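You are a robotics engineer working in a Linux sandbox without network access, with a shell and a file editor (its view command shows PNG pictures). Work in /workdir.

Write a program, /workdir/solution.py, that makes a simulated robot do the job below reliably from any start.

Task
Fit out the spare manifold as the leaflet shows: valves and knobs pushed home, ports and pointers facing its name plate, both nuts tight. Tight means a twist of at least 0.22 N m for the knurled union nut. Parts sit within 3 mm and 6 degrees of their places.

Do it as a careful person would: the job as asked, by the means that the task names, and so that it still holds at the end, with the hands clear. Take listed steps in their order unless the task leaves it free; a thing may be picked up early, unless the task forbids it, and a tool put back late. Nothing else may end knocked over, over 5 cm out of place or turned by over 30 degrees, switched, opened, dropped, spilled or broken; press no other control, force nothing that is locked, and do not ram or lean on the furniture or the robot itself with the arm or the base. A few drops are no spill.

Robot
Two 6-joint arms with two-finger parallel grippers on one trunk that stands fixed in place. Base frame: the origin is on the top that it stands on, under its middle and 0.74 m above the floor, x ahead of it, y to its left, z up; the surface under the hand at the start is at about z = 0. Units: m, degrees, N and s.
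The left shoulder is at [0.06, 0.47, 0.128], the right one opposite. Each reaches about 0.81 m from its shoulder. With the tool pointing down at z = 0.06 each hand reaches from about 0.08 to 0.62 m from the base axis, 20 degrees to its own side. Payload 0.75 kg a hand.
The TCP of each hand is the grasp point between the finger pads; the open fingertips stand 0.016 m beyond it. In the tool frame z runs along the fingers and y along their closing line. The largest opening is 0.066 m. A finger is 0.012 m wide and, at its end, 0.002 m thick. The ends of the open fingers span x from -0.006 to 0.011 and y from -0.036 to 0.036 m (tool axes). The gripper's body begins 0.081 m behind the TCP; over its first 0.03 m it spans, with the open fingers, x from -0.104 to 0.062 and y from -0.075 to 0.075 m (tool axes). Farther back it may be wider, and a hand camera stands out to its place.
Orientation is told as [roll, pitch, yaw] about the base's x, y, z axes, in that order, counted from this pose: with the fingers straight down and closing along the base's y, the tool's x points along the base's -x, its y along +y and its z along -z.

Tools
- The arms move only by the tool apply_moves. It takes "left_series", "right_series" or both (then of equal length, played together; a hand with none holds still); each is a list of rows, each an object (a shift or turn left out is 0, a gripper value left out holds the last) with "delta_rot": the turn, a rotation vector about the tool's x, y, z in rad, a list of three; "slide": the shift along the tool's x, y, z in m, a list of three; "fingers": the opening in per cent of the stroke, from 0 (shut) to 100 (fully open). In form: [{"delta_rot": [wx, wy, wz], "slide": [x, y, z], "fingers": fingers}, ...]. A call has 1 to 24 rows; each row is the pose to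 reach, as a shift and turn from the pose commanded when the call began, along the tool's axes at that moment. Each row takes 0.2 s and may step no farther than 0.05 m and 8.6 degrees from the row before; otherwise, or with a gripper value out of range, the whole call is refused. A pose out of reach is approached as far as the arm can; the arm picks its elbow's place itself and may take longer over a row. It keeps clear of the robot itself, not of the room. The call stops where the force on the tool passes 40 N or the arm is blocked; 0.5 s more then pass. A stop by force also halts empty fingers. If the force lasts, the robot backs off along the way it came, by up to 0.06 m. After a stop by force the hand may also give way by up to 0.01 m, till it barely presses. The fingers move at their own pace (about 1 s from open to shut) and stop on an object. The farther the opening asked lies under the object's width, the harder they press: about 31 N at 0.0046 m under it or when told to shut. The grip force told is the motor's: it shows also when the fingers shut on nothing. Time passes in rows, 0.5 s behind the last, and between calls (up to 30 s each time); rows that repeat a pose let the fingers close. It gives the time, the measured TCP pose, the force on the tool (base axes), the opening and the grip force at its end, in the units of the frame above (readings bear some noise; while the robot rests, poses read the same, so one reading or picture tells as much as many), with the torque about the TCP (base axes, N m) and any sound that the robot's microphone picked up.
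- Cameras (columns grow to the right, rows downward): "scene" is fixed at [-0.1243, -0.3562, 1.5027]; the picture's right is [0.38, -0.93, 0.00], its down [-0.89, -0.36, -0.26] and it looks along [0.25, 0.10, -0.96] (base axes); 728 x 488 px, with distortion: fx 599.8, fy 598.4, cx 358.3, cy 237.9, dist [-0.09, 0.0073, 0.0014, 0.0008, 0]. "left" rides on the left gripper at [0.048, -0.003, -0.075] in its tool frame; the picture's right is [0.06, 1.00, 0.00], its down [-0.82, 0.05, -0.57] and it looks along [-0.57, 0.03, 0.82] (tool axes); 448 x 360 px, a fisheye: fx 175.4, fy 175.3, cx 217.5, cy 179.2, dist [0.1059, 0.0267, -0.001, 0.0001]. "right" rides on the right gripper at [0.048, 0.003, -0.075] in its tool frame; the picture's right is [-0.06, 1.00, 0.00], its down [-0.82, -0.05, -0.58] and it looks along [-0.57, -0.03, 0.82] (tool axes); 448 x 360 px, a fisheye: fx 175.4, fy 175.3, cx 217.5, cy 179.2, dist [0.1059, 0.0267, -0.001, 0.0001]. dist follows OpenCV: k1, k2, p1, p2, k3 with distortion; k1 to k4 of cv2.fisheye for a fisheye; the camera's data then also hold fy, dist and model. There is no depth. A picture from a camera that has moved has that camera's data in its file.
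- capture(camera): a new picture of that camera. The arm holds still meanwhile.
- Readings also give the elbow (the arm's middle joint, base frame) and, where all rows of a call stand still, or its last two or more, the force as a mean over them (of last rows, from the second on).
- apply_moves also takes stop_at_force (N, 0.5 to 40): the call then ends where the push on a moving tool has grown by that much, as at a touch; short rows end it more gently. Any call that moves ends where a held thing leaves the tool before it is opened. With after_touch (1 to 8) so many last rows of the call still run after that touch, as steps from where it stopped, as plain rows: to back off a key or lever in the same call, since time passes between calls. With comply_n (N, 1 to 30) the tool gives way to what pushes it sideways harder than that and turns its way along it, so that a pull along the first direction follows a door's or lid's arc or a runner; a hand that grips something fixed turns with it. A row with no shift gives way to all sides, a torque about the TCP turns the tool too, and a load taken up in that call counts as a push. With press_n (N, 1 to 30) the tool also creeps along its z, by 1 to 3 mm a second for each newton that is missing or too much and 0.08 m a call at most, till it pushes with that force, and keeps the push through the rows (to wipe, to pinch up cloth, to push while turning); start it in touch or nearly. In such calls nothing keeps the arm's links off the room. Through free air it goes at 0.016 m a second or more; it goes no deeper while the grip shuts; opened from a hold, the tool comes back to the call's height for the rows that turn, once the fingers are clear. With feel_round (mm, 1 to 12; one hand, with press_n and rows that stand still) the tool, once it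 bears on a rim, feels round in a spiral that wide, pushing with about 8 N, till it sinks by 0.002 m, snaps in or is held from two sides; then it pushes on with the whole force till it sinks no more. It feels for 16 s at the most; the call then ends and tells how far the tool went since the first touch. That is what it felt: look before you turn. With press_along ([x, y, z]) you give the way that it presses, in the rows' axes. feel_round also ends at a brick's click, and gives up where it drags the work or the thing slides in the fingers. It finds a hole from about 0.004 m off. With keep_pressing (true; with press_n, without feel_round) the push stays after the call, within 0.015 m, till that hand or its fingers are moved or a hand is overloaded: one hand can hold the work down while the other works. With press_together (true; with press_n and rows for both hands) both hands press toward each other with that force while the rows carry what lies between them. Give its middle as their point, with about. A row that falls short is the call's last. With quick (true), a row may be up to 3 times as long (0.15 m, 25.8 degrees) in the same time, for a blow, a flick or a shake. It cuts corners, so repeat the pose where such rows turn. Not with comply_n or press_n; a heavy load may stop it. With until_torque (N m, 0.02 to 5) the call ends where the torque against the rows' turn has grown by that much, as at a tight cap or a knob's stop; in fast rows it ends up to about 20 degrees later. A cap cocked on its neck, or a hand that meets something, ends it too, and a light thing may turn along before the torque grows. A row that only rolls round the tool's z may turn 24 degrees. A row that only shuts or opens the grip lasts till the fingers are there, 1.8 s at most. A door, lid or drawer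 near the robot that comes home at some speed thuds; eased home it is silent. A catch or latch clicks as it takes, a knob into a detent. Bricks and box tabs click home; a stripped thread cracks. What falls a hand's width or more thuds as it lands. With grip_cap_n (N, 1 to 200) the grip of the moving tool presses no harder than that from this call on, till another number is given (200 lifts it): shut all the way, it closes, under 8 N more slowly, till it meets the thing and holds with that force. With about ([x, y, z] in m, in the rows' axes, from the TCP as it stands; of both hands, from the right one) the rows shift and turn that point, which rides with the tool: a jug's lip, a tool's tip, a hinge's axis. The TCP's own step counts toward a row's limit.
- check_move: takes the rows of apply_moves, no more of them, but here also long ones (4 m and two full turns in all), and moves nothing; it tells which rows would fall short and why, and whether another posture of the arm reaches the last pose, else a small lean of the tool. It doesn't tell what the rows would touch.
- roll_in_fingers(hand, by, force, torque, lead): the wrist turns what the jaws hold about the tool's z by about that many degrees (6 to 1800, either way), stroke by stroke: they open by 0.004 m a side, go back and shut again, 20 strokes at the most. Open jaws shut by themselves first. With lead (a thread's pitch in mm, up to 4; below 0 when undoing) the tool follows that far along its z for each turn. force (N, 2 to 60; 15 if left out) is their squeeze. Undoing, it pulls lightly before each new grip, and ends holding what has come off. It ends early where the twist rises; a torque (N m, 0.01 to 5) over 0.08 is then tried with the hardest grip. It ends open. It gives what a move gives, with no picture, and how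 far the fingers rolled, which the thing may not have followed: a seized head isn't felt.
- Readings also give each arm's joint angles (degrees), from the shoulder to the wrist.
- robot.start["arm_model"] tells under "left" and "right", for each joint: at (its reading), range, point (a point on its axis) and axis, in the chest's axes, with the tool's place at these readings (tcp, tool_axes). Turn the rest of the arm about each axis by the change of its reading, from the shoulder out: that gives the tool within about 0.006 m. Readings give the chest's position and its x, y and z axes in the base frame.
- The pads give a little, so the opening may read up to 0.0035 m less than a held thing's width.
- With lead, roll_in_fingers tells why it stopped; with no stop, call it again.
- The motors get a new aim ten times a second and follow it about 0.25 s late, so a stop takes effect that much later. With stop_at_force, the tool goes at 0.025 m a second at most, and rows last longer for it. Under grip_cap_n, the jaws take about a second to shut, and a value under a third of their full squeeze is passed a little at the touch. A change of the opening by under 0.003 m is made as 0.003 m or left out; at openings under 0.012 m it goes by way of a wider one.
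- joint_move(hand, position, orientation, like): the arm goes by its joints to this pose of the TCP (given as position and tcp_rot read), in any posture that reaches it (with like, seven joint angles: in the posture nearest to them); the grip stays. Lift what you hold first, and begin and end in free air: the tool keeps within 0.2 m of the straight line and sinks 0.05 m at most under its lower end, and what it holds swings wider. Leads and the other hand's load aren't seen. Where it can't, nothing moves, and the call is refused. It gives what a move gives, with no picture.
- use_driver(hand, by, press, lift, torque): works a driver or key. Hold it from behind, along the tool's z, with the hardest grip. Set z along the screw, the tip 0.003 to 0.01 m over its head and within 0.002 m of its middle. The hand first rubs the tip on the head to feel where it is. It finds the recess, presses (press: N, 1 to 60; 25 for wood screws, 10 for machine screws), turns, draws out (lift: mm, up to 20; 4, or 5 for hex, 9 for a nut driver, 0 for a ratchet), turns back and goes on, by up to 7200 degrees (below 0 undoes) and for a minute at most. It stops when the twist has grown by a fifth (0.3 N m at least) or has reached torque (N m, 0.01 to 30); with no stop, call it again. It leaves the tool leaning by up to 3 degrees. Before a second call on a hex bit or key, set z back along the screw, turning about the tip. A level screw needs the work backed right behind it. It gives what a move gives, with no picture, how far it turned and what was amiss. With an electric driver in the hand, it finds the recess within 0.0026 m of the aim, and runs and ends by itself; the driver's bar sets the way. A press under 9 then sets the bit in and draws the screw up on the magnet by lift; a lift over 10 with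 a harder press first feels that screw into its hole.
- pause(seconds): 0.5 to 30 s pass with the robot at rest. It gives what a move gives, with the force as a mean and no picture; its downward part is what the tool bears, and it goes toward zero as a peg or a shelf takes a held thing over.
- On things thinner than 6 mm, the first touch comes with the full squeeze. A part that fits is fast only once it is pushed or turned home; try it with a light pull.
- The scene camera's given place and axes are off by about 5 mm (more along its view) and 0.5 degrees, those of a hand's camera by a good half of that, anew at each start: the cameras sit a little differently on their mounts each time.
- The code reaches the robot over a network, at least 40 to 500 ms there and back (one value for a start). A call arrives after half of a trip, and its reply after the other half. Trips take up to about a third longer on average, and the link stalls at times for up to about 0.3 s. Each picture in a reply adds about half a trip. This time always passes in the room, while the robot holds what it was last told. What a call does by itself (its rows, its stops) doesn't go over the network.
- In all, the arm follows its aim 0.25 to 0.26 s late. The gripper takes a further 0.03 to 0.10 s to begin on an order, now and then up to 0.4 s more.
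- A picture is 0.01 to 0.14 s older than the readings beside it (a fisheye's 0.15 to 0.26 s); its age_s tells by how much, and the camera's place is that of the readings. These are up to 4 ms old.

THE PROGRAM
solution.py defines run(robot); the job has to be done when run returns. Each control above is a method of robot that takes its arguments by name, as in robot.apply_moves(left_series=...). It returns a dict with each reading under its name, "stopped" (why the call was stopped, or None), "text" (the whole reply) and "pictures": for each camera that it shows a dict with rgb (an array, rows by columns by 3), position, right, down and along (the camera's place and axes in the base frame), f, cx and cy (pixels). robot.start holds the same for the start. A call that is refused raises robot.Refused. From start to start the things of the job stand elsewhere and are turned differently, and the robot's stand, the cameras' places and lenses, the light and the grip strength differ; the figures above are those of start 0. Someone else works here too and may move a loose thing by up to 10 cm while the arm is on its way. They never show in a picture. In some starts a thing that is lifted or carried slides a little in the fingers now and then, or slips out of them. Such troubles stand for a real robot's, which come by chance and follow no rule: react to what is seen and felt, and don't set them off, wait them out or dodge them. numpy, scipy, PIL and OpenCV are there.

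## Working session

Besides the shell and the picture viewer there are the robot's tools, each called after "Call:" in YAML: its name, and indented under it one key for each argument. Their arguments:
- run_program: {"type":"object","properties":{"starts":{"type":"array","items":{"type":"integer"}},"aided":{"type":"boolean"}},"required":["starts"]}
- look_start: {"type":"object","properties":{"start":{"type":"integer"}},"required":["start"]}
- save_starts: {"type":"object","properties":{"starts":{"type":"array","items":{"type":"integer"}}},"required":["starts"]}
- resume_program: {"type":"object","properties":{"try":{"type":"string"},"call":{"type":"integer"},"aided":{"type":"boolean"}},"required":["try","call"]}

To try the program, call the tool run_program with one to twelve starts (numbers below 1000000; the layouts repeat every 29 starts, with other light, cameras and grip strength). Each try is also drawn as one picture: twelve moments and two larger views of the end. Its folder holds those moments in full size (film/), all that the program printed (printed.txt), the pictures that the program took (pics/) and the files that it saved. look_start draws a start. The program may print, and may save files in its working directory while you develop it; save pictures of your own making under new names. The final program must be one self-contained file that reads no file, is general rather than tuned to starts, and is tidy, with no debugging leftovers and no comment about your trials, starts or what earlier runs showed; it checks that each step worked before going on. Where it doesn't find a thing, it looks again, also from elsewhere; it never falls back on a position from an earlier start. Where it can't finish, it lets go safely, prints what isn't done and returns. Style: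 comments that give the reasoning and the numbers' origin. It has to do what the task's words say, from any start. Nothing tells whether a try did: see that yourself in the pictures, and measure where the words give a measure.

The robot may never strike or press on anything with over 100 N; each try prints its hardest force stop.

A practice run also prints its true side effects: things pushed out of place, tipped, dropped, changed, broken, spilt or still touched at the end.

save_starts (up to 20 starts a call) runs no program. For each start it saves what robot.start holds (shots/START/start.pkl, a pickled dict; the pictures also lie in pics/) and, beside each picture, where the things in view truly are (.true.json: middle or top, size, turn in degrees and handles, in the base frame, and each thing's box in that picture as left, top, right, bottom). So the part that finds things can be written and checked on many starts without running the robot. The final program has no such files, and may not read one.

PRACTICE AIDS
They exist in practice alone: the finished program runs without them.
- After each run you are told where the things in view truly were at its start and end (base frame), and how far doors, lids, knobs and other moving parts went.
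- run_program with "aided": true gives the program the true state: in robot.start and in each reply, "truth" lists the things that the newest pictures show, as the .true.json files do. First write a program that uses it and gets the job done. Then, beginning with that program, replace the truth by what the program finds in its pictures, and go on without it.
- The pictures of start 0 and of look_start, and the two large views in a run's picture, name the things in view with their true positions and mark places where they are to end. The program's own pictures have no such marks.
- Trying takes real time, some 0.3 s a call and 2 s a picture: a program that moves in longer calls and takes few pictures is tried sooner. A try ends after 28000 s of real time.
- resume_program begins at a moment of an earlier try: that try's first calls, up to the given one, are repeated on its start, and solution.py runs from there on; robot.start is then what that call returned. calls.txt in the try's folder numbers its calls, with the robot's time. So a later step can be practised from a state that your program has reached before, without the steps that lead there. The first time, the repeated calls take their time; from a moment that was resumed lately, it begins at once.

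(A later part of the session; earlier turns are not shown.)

```bash
cd /workdir; ls; wc -l src/*.py dev/*.py
```

```text
cache
dev
old
pics
runs
shots
solution.py
src
start0
   130 src/a_geom.py
   220 src/b_shape.py
    62 src/c_parts.py
   242 src/d_view.py
   301 src/e_arm.py
   126 src/f_room.py
   234 src/g_find.py
   146 src/h_survey.py
   137 src/i_plan.py
   146 src/j_hand.py
   254 src/k_job.py
    13 src/l_run.py
    67 dev/ba.py
    29 dev/ba_finger.py
    39 dev/ba_man.py
    48 dev/ba_part.py
    31 dev/base.py
     4 dev/build.py
    30 dev/cam.py
    12 dev/kerr.py
    22 dev/kerr2.py
    29 dev/kin.py
    90 dev/lib.py
    15 dev/mont.py
    21 dev/ortho.py
     6 dev/shots.py
     9 dev/t1.py
     5 dev/t2.py
    35 dev/t3.py
    10 dev/t4.py
     9 dev/t5.py
    48 dev/t6.py
    19 dev/tri.py
    48 dev/x1.py
    21 dev/x2.py
    33 dev/x3.py
    32 dev/x4.py
    27 dev/x5.py
    31 dev/x6.py
    22 dev/x7.py
    13 dev/x8.py
     3 dev/x9.py
    70 dev/x_exp.py
    11 dev/x_log.py
  2900 total
```

```bash
cd /workdir; cat src/a_geom.py src/b_shape.py
```

```text
import functools
import itertools

import cv2
import numpy as np

cv2.setNumThreads(1)

MM = 1e-3
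DEG = np.pi / 180
EX, EY, EZ = np.eye(3)


# ---------------------------------------------------------------------------------------------
# Geometry. A pose is a 4 x 4 matrix; a step is a shift and a rotation vector, six numbers.
# ---------------------------------------------------------------------------------------------

def norm(v):
    return np.linalg.norm(v, axis=-1)


def unit(v):
    return v / np.maximum(norm(v), 1e-12)[..., None]


def rot(vector):
    """The rotation matrix of a rotation vector."""
    return cv2.Rodrigues(np.asarray(vector, float))[0]


def sine_vector(R):
    """The axis of a rotation times the sine of its angle."""
    return (R[..., [2, 0, 1], [1, 2, 0]] - R[..., [1, 2, 0], [2, 0, 1]]) / 2


def rotvec(R):
    """The rotation vector of a rotation matrix."""
    angle = np.arctan2(norm(sine_vector(R)), (np.trace(R) - 1) / 2)
    return unit(sine_vector(R)) * angle if angle < 3 else cv2.Rodrigues(np.array(R))[0].ravel()


def about(axis, angles):
    """Rotations about x, y or z (0, 1, 2) for an array of angles."""
    R = np.zeros(np.shape(angles) + (3, 3))
    i, j = (axis + 1) % 3, (axis + 2) % 3
    R[..., axis, axis] = 1
    R[..., i, i] = R[..., j, j] = np.cos(angles)
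    R[..., j, i], R[..., i, j] = np.sin(angles), -np.sin(angles)
    return R


def pose(R=np.eye(3), p=(0, 0, 0)):
    """A pose, or an array of them."""
    T = np.zeros(np.broadcast_shapes(np.shape(R)[:-2], np.shape(p)[:-1]) + (4, 4))
    T[..., :3, :3], T[..., :3, 3], T[..., 3, 3] = R, p, 1
    return T


def shift(x=0.0, y=0.0, z=0.0):
    return pose(p=np.stack(np.broadcast_arrays(x, y, z), -1))


def yaw(angles):
    return pose(about(2, angles))


def pitch(angles):
    return pose(about(1, angles))


def inv(T):
    R = np.swapaxes(T[..., :3, :3], -1, -2)
    return pose(R, -(R @ T[..., :3, 3:])[..., 0])


def apply(T, points):
    """Points given in the axes of pose T, in the outer axes."""
    return np.asarray(points) @ T[:3, :3].T + T[:3, 3]


def nudged(T, step):
    """T after a step in its own axes."""
    return T @ pose(rot(step[3:]), step[:3])


def step_between(A, B):
    """The step for which nudged(A, step) is B."""
    D = inv(A) @ B
    return np.r_[D[:3, 3], rotvec(D[:3, :3])]


def carry(T):
    """The matrix that turns a step in the axes of pose T into the same motion in the outer axes."""
    R, p = T[:3, :3], T[:3, 3]
    return np.block([[R, np.cross(np.eye(3), p) @ R], [np.zeros((3, 3)), R]])


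def spread_of(mm, degrees):
    """Six standard deviations of a step."""
    return np.r_[np.broadcast_to(mm, 3) * MM, np.broadcast_to(degrees, 3) * DEG]


def known_to(mm, degrees, T=np.eye(4)):
    """The information matrix of a thing at pose T whose place is known so well in the outer axes."""
    return carry(T).T @ np.diag(spread_of(mm, degrees) ** -2) @ carry(T)


def swing(a, b):
    """The smallest rotation that takes direction a to direction b."""
    normal = np.cross(a, b)
    if norm(normal) < 1e-9:
        return np.eye(3) if a @ b > 0 else rot(unit(np.cross(a, EX if abs(a[0]) < 0.9 else EY)) * np.pi)
    return rot(unit(normal) * np.arctan2(norm(normal), a @ b))


def angle_between(a, b):
    return np.arctan2(norm(np.cross(a, b)), np.sum(a * b, -1))


def wrap(angle):
    return (angle + np.pi) % (2 * np.pi) - np.pi


def heading(v):
    return np.arctan2(v[..., 1], v[..., 0])


def ramp(x, low, high):
    """0 at low, rising to 1 at high."""
    return np.clip((x - low) / (high - low), 0, 1)
# ---------------------------------------------------------------------------------------------
# Shapes: unions of cone frusta and boxes, which can tell their visible edges and what they hide.
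# ---------------------------------------------------------------------------------------------

STEEL, DARK, RED, BLUE, CREAM = range(5)   # paints


class Shape:
    """Built from sizes in mm; everything it returns is in m, in the shape's own axes."""

    def __init__(self, spacing=1.0):
        self.spacing = spacing
        self.cones = np.zeros((0, 17))     # rotation (9), origin (3), r0, z0, r1, z1, paint
        self.boxes = np.zeros((0, 7))      # middle (3), half sizes (3), paint
        self.marks = np.zeros((0, 13))     # fixed edge points: place, tangent, two face normals, paint

    def _mark(self, points, tangents, normal_a, normal_b, paint):
        columns = np.broadcast_arrays(points * MM, tangents, normal_a, normal_b)
        self.marks = np.vstack([self.marks, np.c_[np.hstack(columns), np.full(len(points), paint)]])
        return self

    def circle(self, r, z, at=(0, 0, 0), R=np.eye(3), normals=((0, 1), (0, 1)), paint=STEEL):
        """A round edge; normals are those of its two faces as (outward, upward)."""
        n = max(8, int(2 * np.pi * r / self.spacing))
        phi = np.arange(n) * 2 * np.pi / n
        out = np.c_[np.cos(phi), np.sin(phi), np.zeros(n)] @ R.T
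        faces = [a * out + b * R[:, 2] for a, b in normals]
        return self._mark(at + r * out + z * R[:, 2], np.cross(R[:, 2], out), *faces, paint)

    def line(self, a, b, normal_a=EZ, normal_b=EZ, paint=STEEL):
        a, b = np.array(a, float), np.array(b, float)
        n = max(2, int(norm(b - a) / self.spacing))
        return self._mark(a + (np.arange(n)[:, None] + 0.5) / n * (b - a), unit(b - a), normal_a, normal_b, paint)

    def rectangle(self, low, high, z):
        corners = [(low[0], low[1], z), (high[0], low[1], z), (high[0], high[1], z), (low[0], high[1], z)]
        for a, b in zip(corners, corners[1:] + corners[:1]):
            self.line(a, b)
        return self

    def lathe(self, profile, at=(0, 0, 0), R=np.eye(3), paint=STEEL):
        """A turned body about z from (radius, height) corners, listed from the bottom up."""
        corners = np.array([(0, profile[0][1]), *profile, (0, profile[-1][1])], float)
        normals = unit(np.diff(corners, axis=0)[:, ::-1] * [1, -1])
        for i, (r, z) in enumerate(corners[1:-1]):
            self.circle(r, z, at, R, normals[i:i + 2], paint)
        for a, b in zip(corners, corners[1:]):
            if b[1] > a[1]:
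                self.cones = np.vstack([self.cones, np.r_[R.ravel(), np.r_[at, a, b] * MM, paint]])
        return self

    def rod(self, a, b, r):
        return self.lathe([(r, 0), (r, norm(b - a))], a, swing(EZ, unit(b - a)))

    def bulk(self, low, high, paint=STEEL):
        """A box that takes up room but shows no edges."""
        self.boxes = np.vstack([self.boxes, np.r_[np.add(low, high) / 2 * MM, np.subtract(high, low) / 2 * MM, paint]])
        return self

    def box(self, low, high, paint=STEEL):
        middle, half = np.add(low, high) / 2, np.subtract(high, low) / 2
        for along, u, v in ((EX, EY, EZ), (EY, EZ, EX), (EZ, EX, EY)):
            for su, sv in itertools.product((1, -1), repeat=2):
                c = middle + (su * u + sv * v) * half
                self.line(c - along * half, c + along * half, su * u, sv * v, paint)
        return self.bulk(low, high, paint)

    def _frusta(self):
        return self.cones[:, :9].reshape(-1, 3, 3), self.cones[:, 9:12], *self.cones[:, 12:].T

    def _outlines(self, eye):
        """Points on the lines along which the frusta turn away from the eye."""
        R, origin, r0, z0, r1, z1, paint = self._frusta()
        e = np.einsum('mij,mi->mj', R, eye - origin)
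        slope = (r1 - r0) / (z1 - z0)
        cosine = (r0 + slope * (e[:, 2] - z0)) / np.maximum(np.hypot(e[:, 0], e[:, 1]), 1e-9)
        counts = np.where(abs(cosine) < 0.98, np.round((z1 - z0) / (self.spacing * MM)), 0).astype(int)
        m = np.repeat(np.arange(len(counts)), counts)
        part = (np.arange(len(m)) - (np.cumsum(counts) - counts)[m] + 0.5) / counts[m]
        m, part, side = np.r_[m, m], np.r_[part, part], np.repeat([1, -1], len(m))
        phi = heading(e[m]) + side * np.arccos(cosine[m])
        out, up = np.cos(phi)[:, None] * R[m, :, 0] + np.sin(phi)[:, None] * R[m, :, 1], R[m, :, 2]
        rise, k = (part * (z1 - z0)[m])[:, None], slope[m, None]
        points = origin[m] + (r0[m, None] + k * rise) * out + (z0[m, None] + rise) * up
        return points, unit(up + k * out), unit(out - k * up), paint[m]

    def edges(self, eye):
        """Edge points that face the eye: places, tangents, outward normals (0 at creases), paints."""
        P, a, b = self.marks[:, :3], self.marks[:, 6:9], self.marks[:, 9:12]
        sight = unit(eye - P)
        fa, fb = np.sum(a * sight, 1), np.sum(b * sight, 1)
        outline = fa * fb < 0
        # A blunt crease, or one on a dark thing, shows too little contrast to be of use.
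        crisp = (np.sum(a * b, 1) < 0.65) & (self.marks[:, 12] != DARK)
        keep = (np.maximum(fa, fb) > 0) & (outline | crisp | np.all(a == b, 1))
        fixed = P[keep], self.marks[keep, 3:6], ((a + b) * outline[:, None])[keep], self.marks[keep, 12]
        return [np.concatenate(pair) for pair in zip(fixed, self._outlines(eye))]

    def depths(self, eye, directions, grow=0.0):
        """How far along each ray it enters each frustum and box, grown by that much; inf for a miss."""
        R, origin, r0, z0, r1, z1, _ = self._frusta()
        ex, ey, ez = np.einsum('mij,mi->jm', R, eye - origin)
        dx, dy, dz = (directions @ R[:, :, i].T for i in range(3))
        dz = np.where(abs(dz) < 1e-9, 1e-9, dz)
        ta, tb = (z0 - max(grow, 0) - ez) / dz, (z1 + max(grow, 0) - ez) / dz
        near, away = np.maximum(np.minimum(ta, tb), 0), np.maximum(ta, tb)
        slope = (r1 - r0) / (z1 - z0)
        radius, widening = r0 + grow + slope * (ez - z0), slope * dz
        # Inside the endless cone, a t^2 + 2 b t + c is negative.
        a, b = dx * dx + dy * dy - widening ** 2, dx * ex + dy * ey - radius * widening
        c = ex * ex + ey * ey - radius ** 2
        root = b * b - a * c
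        side = np.where(root > 0, c / (np.sqrt(abs(root)) - b + 1e-15), -1)
        entry = np.where((a * near + 2 * b) * near + c < 0, near, side)
        found = [np.where((near <= entry) & (entry < away), entry, np.inf)]
        safe = np.where(abs(directions) < 1e-9, 1e-9, directions)
        for box in self.boxes:
            middle, half = (box[:3] - eye) / safe, (box[3:6] + grow) / abs(safe)
            entry = np.maximum((middle - half).max(1), 0)
            found.append(np.where(entry < (middle + half).min(1), entry, np.inf))
        return np.column_stack(found)

    def paints_seen(self, eye, directions):
        """The paint that each ray meets first; -1 for a miss."""
        depths = self.depths(eye, directions)
        paints = np.r_[self.cones[:, -1], self.boxes[:, -1]].astype(int)
        return np.where(np.isfinite(depths.min(1)), paints[depths.argmin(1)], -1)

    def distances(self, points):
        """How far each point lies outside each frustum and box (below 0: inside)."""
        R, origin, r0, z0, r1, z1, _ = self._frusta()
        x, y, z = (points @ R[:, :, i].T - np.sum(origin * R[:, :, i], 1) for i in range(3))
        slope = (r1 - r0) / (z1 - z0)
        side = (np.sqrt(x * x + y * y) - r0 - slope * (np.clip(z, z0, z1) - z0)) / np.hypot(1, slope)
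        ends = np.maximum(z0 - z, z - z1)
        found = [np.sqrt(np.maximum(side, 0) ** 2 + np.maximum(ends, 0) ** 2) + np.minimum(np.maximum(side, ends), 0)]
        for box in self.boxes:
            beyond = abs(points - box[:3]) - box[3:6]
            found.append(norm(np.maximum(beyond, 0)) + np.minimum(beyond.max(1), 0))
        return np.column_stack(found)

    def bounds(self):
        """The middle and the half sizes of a box round the shape."""
        middles, halves = self.boxes[:, :3], self.boxes[:, 3:6]
        points = np.vstack([self.marks[:, :3], middles - halves, middles + halves])
        return (points.min(0) + points.max(0)) / 2, np.ptp(points, axis=0) / 2

    def skin(self):
        """Points spread over the shape's surface, some 7 mm apart, each with its paint."""
        found = []
        for R, origin, r0, z0, r1, z1, paint in zip(*self._frusta()):
            for part in np.linspace(0, 1, int((z1 - z0) / (9 * MM)) + 2):
                r, z = r0 + part * (r1 - r0), z0 + part * (z1 - z0)
                found += [(*(origin + R @ (r * np.cos(phi), r * np.sin(phi), z)), paint) for phi in np.arange(12) * 30 * DEG]
        for box in self.boxes:
            found += [(*(box[:3] + box[3:6] * signs), box[6]) for signs in itertools.product((-1, 0, 1), repeat=3)]
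        found = np.array(found)
        found = found[self.distances(found[:, :3]).min(1) > -0.5 * MM]
        return found[np.unique(np.round(found[:, :3] / (4 * MM)), axis=0, return_index=True)[1]]


class Thing:
    """A shape at a pose."""

    def __init__(self, kind, shape, T):
        self.kind, self.shape, self.pose = kind, shape, T
        self.troubles, self.looked_after = 0, False

    @property
    def middle(self):
        return apply(self.pose, self.shape.bounds[0])

    @property
    def radius(self):
        return norm(self.shape.bounds[1])

    @property
    def skin(self):
        return apply(self.pose, self.shape.skin[:, :3])

    def at(self, T):
        return Thing(self.kind, self.shape, T)


def first_hits(things, eye, rays, grow=0.0):
    """How far along each ray the nearest of the things lies; inf where it meets none."""
    found = np.full(len(rays), np.inf)
    for thing in things:
        way, radius = thing.middle - eye, thing.radius + 2 * abs(grow)
        near = np.flatnonzero(way @ way - np.maximum(rays @ way, 0) ** 2 < radius ** 2)
        if len(near):
            R = thing.pose[:3, :3]
            depths = thing.shape.depths((eye - thing.pose[:3, 3]) @ R, rays[near] @ R, grow)
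            found[near] = np.minimum(found[near], depths.min(1, initial=np.inf))
    return found


def hidden(things, eye, points, grow=0.0):
    """Which of the points the things hide from the eye."""
    return first_hits(things, eye, unit(points - eye), grow) < norm(points - eye) - 0.8 * MM


def gaps(spheres, things, bench=True):
    """How far each point, or sphere (x, y, z, radius), is from the things and the bench top, up to 20 mm."""
    flat = spheres.reshape(-1, spheres.shape[-1])
    centres, radii = np.ascontiguousarray(flat[:, :3]), flat[:, 3:].sum(1)
    found = np.minimum(centres[:, 2] - radii if bench else np.ones(len(flat)), 20 * MM)
    for thing in things:
        middle, half = thing.shape.bounds
        R, origin = thing.pose[:3, :3], thing.pose[:3, 3]
        near = np.arange(len(flat))
        for axis in (2, 0, 1):
            along = centres[near] @ R[:, axis] - origin @ R[:, axis]
            near = near[abs(along - middle[axis]) - half[axis] - radii[near] < found[near]]
        if len(near):
            distances = thing.shape.distances((centres[near] - origin) @ R).min(1)
            found[near] = np.minimum(found[near], distances - radii[near])
    return found.reshape(spheres.shape[:-1])
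```

```bash
cd /workdir; cat src/c_parts.py
```

```text
# ---------------------------------------------------------------------------------------------
# The things of the job, in mm, as measured in close pictures. The bench frame has its origin
# under the middle of the manifold, y along it to the left, and the name plate towards -x.
# ---------------------------------------------------------------------------------------------

PORT_Y, PORT_TOP = 162.1, 90.0
SPIGOT_YS, COLLAR_TOP = (96, 32, -32, -96), 65.7
VALVE_LENGTH, STEM_LENGTH = 78, 20.8


def make_manifold():
    s = Shape(1.5).box((-44.3, -195.3, 0), (44.3, 195.3, 5.2), DARK).rectangle((-41.3, -65.1), (-28.7, 65.1), 5.6)
    s.lathe([(19.8, -187.5), (23.9, -182.4), (23.9, 182.4), (19.8, 187.5)], (0, 0, 38), about(0, -np.pi / 2))
    for side in (1, -1):
        s.box((-28, side * 129.2 - 8.2, 5.2), (28, side * 129.2 + 8.2, 35.5), DARK)
        at = (0, side * PORT_Y, 0)
        s.lathe([(13.7, 50), (13.7, 74.6), (14, 74.6), (14, PORT_TOP)], at).circle(9.2, PORT_TOP, at)
        s.circle(2.7, 5.2, (34, side * 183.2, 0)).circle(2.7, 5.2, (-34, side * 183.2, 0))     # screws
    for y in SPIGOT_YS:
        s.lathe([(10.55, 50), (10.55, COLLAR_TOP), (6.27, COLLAR_TOP), (6.27, 85.5), (4.2, 88.3)], (0, y, 0))
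    return s


def make_parts():
    ring = Shape(0.7).lathe([(7, -6), (7.6, -5.4), (7.6, 5.4), (7, 6)]).circle(5.7, 6).circle(5.7, -6, normals=((0, -1),) * 2)
    ring.lathe([(9, -2.5), (11.6, -2), (13, -0.6), (13, 0.6), (11.6, 2), (9, 2.5)], paint=RED)
    plug = Shape(0.7).lathe([(13.5, 0), (13.5, 5.9), (6.95, 5.9), (6.95, 39), (6, 40)], paint=RED)
    barbs = [(6.8, 15), (6.2, 22), (6.8, 22), (6.2, 29), (6.8, 29), (5.9, 40)]
    nipple = Shape(0.7).lathe([(13.5, 0), (13.5, 5.8), (6.8, 5.8), *barbs]).circle(3.7, 40)
    nut = Shape(0.7).lathe([(20, 0), (20, 23), (18, 25)], paint=BLUE).circle(8.5, 25, paint=BLUE)
    nut.circle(14.5, 0, normals=((0, -1),) * 2, paint=BLUE)
    valve = Shape(1).lathe([(15, 0), (15, VALVE_LENGTH)], paint=DARK)
    valve.lathe([(14, 0), (14, 51.9)], (0, 0, 38), about(1, 63.1 * DEG), DARK)      # the side port, towards +x
    knob = Shape(0.7).lathe([(3.8, -STEM_LENGTH), (4.75, -19.8), (4.75, 0), (14.4, 0), (14.4, 12.6), (10, 17.7)], paint=CREAM)
    knob.box((10, -2.9, 1.5), (25.5, 2.9, 16.8), RED)                               # the pointer, towards +x
    return {'ring': ring, 'plug': plug, 'nipple': nipple, 'nut': nut, 'valve': valve, 'knob': knob}


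def make_scenery():
    """What else stands on the bench, each with how widely it is searched from there (mm in x and y, degrees)."""
    fittings = Shape(2).box((-125, -62, 0), (125, 62, 6)).box((23, -54.5, 6), (114, 54.5, 28.5))
    for y in (30, -30):
        fittings.lathe([(12, 6), (12, 15)], (-6, y, 0))
    pins = Shape(2).box((-110, -80, 0), (110, 80, 6))
    for x, y in itertools.product((-72, 28), (36, -36)):
        pins.lathe([(6, 6), (6, 21.5)], (x, y, 0))
    trap = Shape(2).box((-50, -86, 0), (50, 86, 6), DARK).box((-12, -58, 103), (12, 58, 115)).bulk((-36, -78, 6), (36, 78, 45))
    trap.bulk((-30, -50, 45), (30, 50, 100))
    for y in (44, -44):
        trap.lathe([(15, 115), (15, 133)], (0, y, 0), paint=DARK)
    # A leaflet's own z is its sheet's normal; the sheet leans back by 36 degrees over a stand.
    leaflet = Shape(3).rectangle((0, -210), (297, 210), 0).bulk((0, -210, -160), (327, 210, -0.5))
    leaning = pitch(-54 * DEG)
    return [(Thing('board', fittings, shift(0.055, 0.29)), (18, 22, 6)),
            (Thing('board', pins, shift(0.05, -0.315)), (22, 22, 8)),
            (Thing('cartridge', Shape(1.5).lathe([(20, 0), (20, 55)]), shift(0, 0.42)), (25, 25, 1)),
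            (Thing('trap', trap, shift(0, 0.57)), (20, 20, 4)),
            (Thing('leaflet', leaflet, shift(0.235, -0.01) @ leaning), (15, 70, 2.5)),
            (Thing('leaflet', leaflet, shift(0.24, 0.57) @ leaning), (15, 40, 2.5))]


MANIFOLD, SHAPES = Thing('manifold', make_manifold(), np.eye(4)), make_parts()
```

```bash
cd /workdir; cat src/d_view.py
```

```text
# ---------------------------------------------------------------------------------------------
# Pictures, and fitting a shape's edges to them.
# ---------------------------------------------------------------------------------------------

class View:
    """One picture with its lens. pose is the camera's: x right, y down, z along the view."""

    def __init__(self, picture):
        self.rgb = picture['rgb']
        u, _, v = np.linalg.svd(np.array([picture['right'], picture['down'], picture['along']], float).T)
        self.pose = pose(u @ v, picture['position'])
        self.focal = np.array([picture['f'], picture['fy']], np.float32)
        self.centre = np.array([picture['cx'], picture['cy']], np.float32)
        self.dist = [float(k) for k in picture['dist']]
        self.fisheye = picture['model'] == 'fisheye'
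        self.arms = []                                           # the arms as they stood in it
        self.clear = np.zeros(self.rgb.shape[:2], np.uint8)      # 1 where the room can be seen
        self.clear[3:-3, 3:-3] = 1
        if self.fisheye:                                         # black beyond 228 px from the middle
            rows, columns = np.indices(self.clear.shape)
            self.clear[np.hypot(columns - self.centre[0], rows - self.centre[1]) > 218] = 0

    @property
    def eye(self):
        return self.pose[:3, 3]

    def pixels(self, X):
        """Where points given in the camera's axes show."""
        x, y, z, k = X[..., 0], X[..., 1], X[..., 2], self.dist
        if self.fisheye:
            r = np.maximum(np.sqrt(x * x + y * y), 1e-9)
            t = np.arctan2(r, z)
            s = t * t
            scale = t * (1 + s * (k[0] + s * (k[1] + s * (k[2] + s * k[3])))) / r
            a, b = x * scale, y * scale
        else:
            x, y = x / z, y / z
            s = x * x + y * y
            scale = 1 + s * (k[0] + s * (k[1] + s * k[4]))
            a = x * scale + 2 * k[2] * x * y + k[3] * (s + 2 * x * x)
            b = y * scale + 2 * k[3] * x * y + k[2] * (s + 2 * y * y)
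        return np.stack([a, b], -1) * self.focal + self.centre

    def project(self, points):
        return self.pixels(apply(inv(self.pose), points))

    def rays(self, uv):
        """The directions, in the room, in which these pixels look."""
        m = (np.asarray(uv, float) - self.centre) / self.focal
        if self.fisheye:
            r = np.maximum(norm(m), 1e-9)[..., None]
            t = np.linspace(0, 1.5, 300)
            t = np.interp(r, t * np.polyval([*self.dist[3::-1], 1], t * t), t)
            X = np.concatenate([m / r * np.sin(t), np.cos(t)], -1)
        else:
            X = np.concatenate([m, np.ones_like(m[..., :1])], -1)
            for _ in range(6):
                X[..., :2] += m - (self.pixels(X) - self.centre) / self.focal
        return unit(X) @ self.pose[:3, :3].T

    def shows(self, uv):
        return sample(self.clear, uv, cv2.INTER_NEAREST) > 0

    @functools.lru_cache(maxsize=6)
    def slopes(self):
        """The slopes of the light across and down, and the gain that turns them into grey levels.
        The lens blurs light, not grey levels, so only the squared picture is steepest at an edge's true place."""
        light = cv2.GaussianBlur(np.square(self.rgb, dtype=np.float32), (0, 0), 0.6)
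        gain = 0.5 / np.sqrt(light @ np.full(3, 1 / 3, np.float32) + 100)
        return cv2.Scharr(light, -1, 1, 0, scale=1 / 32), cv2.Scharr(light, -1, 0, 1, scale=1 / 32), gain

    def tones(self):
        """Logarithms of red over green, blue over green and brightness, counted from the grey bench."""
        r, g, b = cv2.split(np.log(cv2.GaussianBlur(self.rgb.astype(np.float32), (0, 0), 0.5) + 6))
        bright = (self.clear > 0) & (g >= np.percentile(g[self.clear > 0][::7], 40))
        # The colour casts stay within these bounds; the blue board and the green table don't.
        grey = bright & (abs(b - r) < 0.27) & (r + b - 2 * g > -0.2)
        return [tone - np.median(tone[grey if grey.any() else bright][::7]) for tone in (r - g, b - g, g)]

    def paints(self):
        """For each paint and pixel, how well the two agree (0 to 255); steel has no colour of its own."""
        red, blue, light = self.tones()
        is_red = ramp(red, 0.15, 0.35) * ramp(blue + 1.3 * red, -0.2, 0)
        is_blue = ramp(blue - red, 0.55, 0.75)
        is_cream = ramp(-blue, 0.06, 0.13) * ramp(blue, -0.7, -0.5) * ramp(red, -0.1, -0.04) * (1 - is_red)
        is_dark = ramp(-light, 0.7, 1.1) * ramp(abs(blue - red), 0.35, 0.2)
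        layers = [is_dark, is_red, is_blue, is_cream]
        return (255 * np.array([1 - np.max(layers, 0), *layers])).astype(np.uint8)

    def paint_at(self, paint, uv):
        return sample(self.paints[paint], uv) / np.float32(255)


def sample(image, uv, how=cv2.INTER_LINEAR):
    """The image's values at an array of pixel places of any shape; 0 outside."""
    flat = np.asarray(uv, np.float32).reshape(-1, 2)
    padded = np.zeros((len(flat) // 256 + 1, 256, 2), np.float32)
    padded.reshape(-1, 2)[:len(flat)] = flat.clip(-9, 9999)
    values = cv2.remap(image, padded, None, how).reshape(-1, *image.shape[2:])
    return values[:len(flat)].reshape(np.shape(uv)[:-1] + image.shape[2:])


class Edges:
    """The edges of a thing that a view should show, and the image edges near each."""

    def __init__(self, view, thing, others=(), gap=2.0):
        self.view, self.to_camera = view, inv(view.pose) @ thing.pose
        P, tangents, outward, paint = thing.shape.edges(inv(self.to_camera)[:3, 3])
        uv, in_room = view.pixels(apply(self.to_camera, P)), apply(thing.pose, P)
        keep = np.flatnonzero(view.shows(uv))
        keep = keep[~hidden([thing], view.eye, in_room[keep], -0.25 * MM)]
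        keep = keep[np.unique(np.floor(uv[keep] / gap) @ [1, 4096], return_index=True)[1]]
        keep = keep[~hidden([*others, *view.arms], view.eye, in_room[keep], 1.2 * MM)]
        self.points, self.paint, self.uv = P[keep], paint[keep].astype(int), uv[keep]
        self.outline = np.any(outward[keep] != 0, 1)
        # How each point's pixel moves with the point, along the thing's three axes.
        moved = view.pixels(apply(self.to_camera, self.points[:, None] + 1e-5 * np.eye(3)))
        motion = (moved - self.uv[:, None]) / 1e-5
        self.normals = unit(np.einsum('ni,nij->nj', tangents[keep], motion))[:, ::-1] * [1, -1]
        across = np.einsum('nij,nj->ni', motion, self.normals)
        side = np.where(np.sum(across * outward[keep], 1) < 0, -1, 1)[:, None]
        self.normals *= side
        self.jacobian = np.c_[across, np.cross(self.points, across)] * side    # px across the edge for a unit step

    def search(self, reach, count=4):
        """The strongest image edges within reach across each edge: offsets (px) and strengths (0 to 1)."""
        offsets = np.arange(-reach - 0.5, reach + 0.75, 0.5)
        uv = self.uv[:, None] + offsets[:, None] * self.normals[:, None]
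        gx, gy, gain = (sample(image, uv, cv2.INTER_CUBIC) for image in self.view.slopes())
        across = np.sum((gx * self.normals[:, :1, None] + gy * self.normals[:, 1:, None]) ** 2, -1) / 3
        aligned = across / (np.sum(gx * gx + gy * gy, -1) / 3 + 1e-6)
        g = np.sqrt(across)
        before, here, after = g[:, :-2], g[:, 1:-1], g[:, 2:]
        # Grain makes slopes of 1 to 2 grey levels a pixel; from 10 on an edge counts nearly in full.
        contrast = (here * gain[:, 1:-1]) ** 2
        strength = contrast / (contrast + 5.0 ** 2) * aligned[:, 1:-1] ** 3
        strength *= (here >= before) & (here > after) & self.view.shows(uv[:, 1:-1])
        places = offsets[1:-1] + 0.25 * (before - after) / np.minimum(before - 2 * here + after, -1e-6)
        best = np.argsort(-strength, 1)[:, :count]
        strength = np.take_along_axis(strength, best, 1)
        return np.where(strength > 0, np.take_along_axis(places, best, 1), 0), strength

    def by_colour(self, offsets):
        """Rates image edges: a painted part's outline has that paint inside, and less of it outside."""
        weights = np.ones(offsets.shape)
        for paint in set(self.paint[self.outline]) - {STEEL}:
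            these = self.outline & (self.paint == paint)
            uv, normals = self.uv[these, None], self.normals[these, None]
            inside, outside = (self.view.paint_at(paint, uv + (offsets[these, :, None] + px) * normals) for px in (-1.7, 2.2))
            weights[these] = 0.1 + 0.9 * ramp(inside - outside, 0, 0.4)
        return weights


EDGE_NOISE = 1.2   # px; some 0.3 px at each point, but neighbours err alike


def fit(views, thing, stiffness, reaches=(8, 4, 2), others=(), prior=None):
    """A copy of the thing, moved till its edges lie on those of the pictures.

    stiffness is the information matrix of the pose prior (the thing's if left out), in its own axes.
    The copy tells the share of its edge points that found an edge, and the pictures' information matrix.
    """
    prior = thing.pose if prior is None else prior
    thing = thing.at(thing.pose)
    for reach in reaches:
        thing.share, thing.information, gathered = 0.0, np.zeros((6, 6)), []
        for view in views:
            edges = Edges(view, thing, others, gap=2.0 if reach < 5 else 3.0)
            if len(edges.points) >= 8:
                offsets, strength = edges.search(reach)
                if thing.kind in SHAPES:
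                    strength *= edges.by_colour(offsets)
                gathered.append((edges.jacobian, offsets, strength))
        if not gathered:
            break
        J, offsets, strength = (np.concatenate(arrays) for arrays in zip(*gathered))
        pull, step = stiffness @ step_between(thing.pose, prior), np.zeros(6)
        # Each point is drawn to the image edges near it, within a window that narrows as the pose settles.
        for sigma in np.geomspace(reach / 2, max(0.5, reach / 5), 8):
            likely = strength * np.exp(-0.5 * ((offsets - (J @ step)[:, None]) / sigma) ** 2)
            total = likely.sum(1)
            found, sure = (likely * offsets).sum(1) / (total + 1e-12), total / (total + 0.12)
            weight = sure / max(EDGE_NOISE, sigma) ** 2
            thing.information = J.T @ (J * weight[:, None])
            step = np.linalg.solve(thing.information + stiffness, J.T @ (weight * found) + pull)
        thing.pose, thing.share = nudged(thing.pose, step), sure.mean()
    return thing


@functools.lru_cache(maxsize=3)
def edge_maps(view):
    """For eight directions, how near each pixel is to an edge across that direction."""
    gx, gy, gain = view.slopes()
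    xx, xy, yy = ((a * b) @ np.full(3, 1 / 3, np.float32) * gain ** 2 for a, b in ((gx, gx), (gx, gy), (gy, gy)))
    maps = []
    for phi in np.arange(8) * np.pi / 8:
        c, s = np.float32(np.cos(phi)), np.float32(np.sin(phi))
        across = c * c * xx + 2 * c * s * xy + s * s * yy
        strength = across / (across + 6.0 ** 2) * np.square(np.square(across / (xx + yy + 1e-6))) * view.clear
        maps.append(cv2.GaussianBlur(cv2.dilate(strength, np.ones((3, 3))), (0, 0), 2))
    return np.array(maps)


def sweep(views, thing, pivot, spread, others=(), count=3000):
    """Copies of the thing worth fitting, best first: it is tried at random steps of that spread in the axes of pivot."""
    prepared = []
    for view in views:
        edges = Edges(view, thing, others, gap=7.0)
        bins = np.round(heading(edges.normals) * 8 / np.pi).astype(int) % 8
        # Long parallel edges would outvote the few that fix the place along them.
        weight = (np.bincount(bins, minlength=8)[bins] + 10.0) ** -0.5
        prepared.append((view, apply(inv(pivot) @ thing.pose, edges.points), bins, weight, edge_maps(view)))

    def rate(steps):
        poses = pose(about(2, steps[:, 5]) @ about(1, steps[:, 4]) @ about(0, steps[:, 3]), steps[:, :3])
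        score = 0
        for view, points, bins, weight, maps in prepared:
            T = (inv(view.pose) @ pivot @ poses).astype(np.float32)
            uv = view.pixels(points.astype(np.float32) @ T[:, :3, :3].transpose(0, 2, 1) + T[:, None, :3, 3])
            uv = np.round(uv.clip(0, np.float32(maps.shape[:0:-1]) - 1)).astype(int)
            score = score + maps[bins, uv[..., 1], uv[..., 0]] @ weight
        return score, poses

    random = np.random.default_rng(0)
    steps = random.normal(size=(count, 6)) * spread
    steps = steps[np.argsort(-np.concatenate([rate(some)[0] for some in np.array_split(steps, count // 500)]))[:8]]
    for scale in (0.25, 0.12, 0.06):
        tries = steps[:, None] + random.normal(size=(len(steps), 60, 6)) * spread * scale
        tries[:, 0] = steps
        steps = tries[np.arange(len(steps)), rate(tries.reshape(-1, 6))[0].reshape(len(steps), -1).argmax(1)]
    scores, poses = rate(steps)
    return [thing.at(pivot @ T @ inv(pivot) @ thing.pose) for T in poses[np.argsort(-scores)]]


def best_of(fitted):
    return max(fitted, key=lambda thing: thing.share)


def loosely(thing, mm, degrees):
    """The information matrix for a thing whose middle and turn are known so well in the room's axes."""
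    return known_to(mm, degrees, shift(*-thing.middle) @ thing.pose)
```

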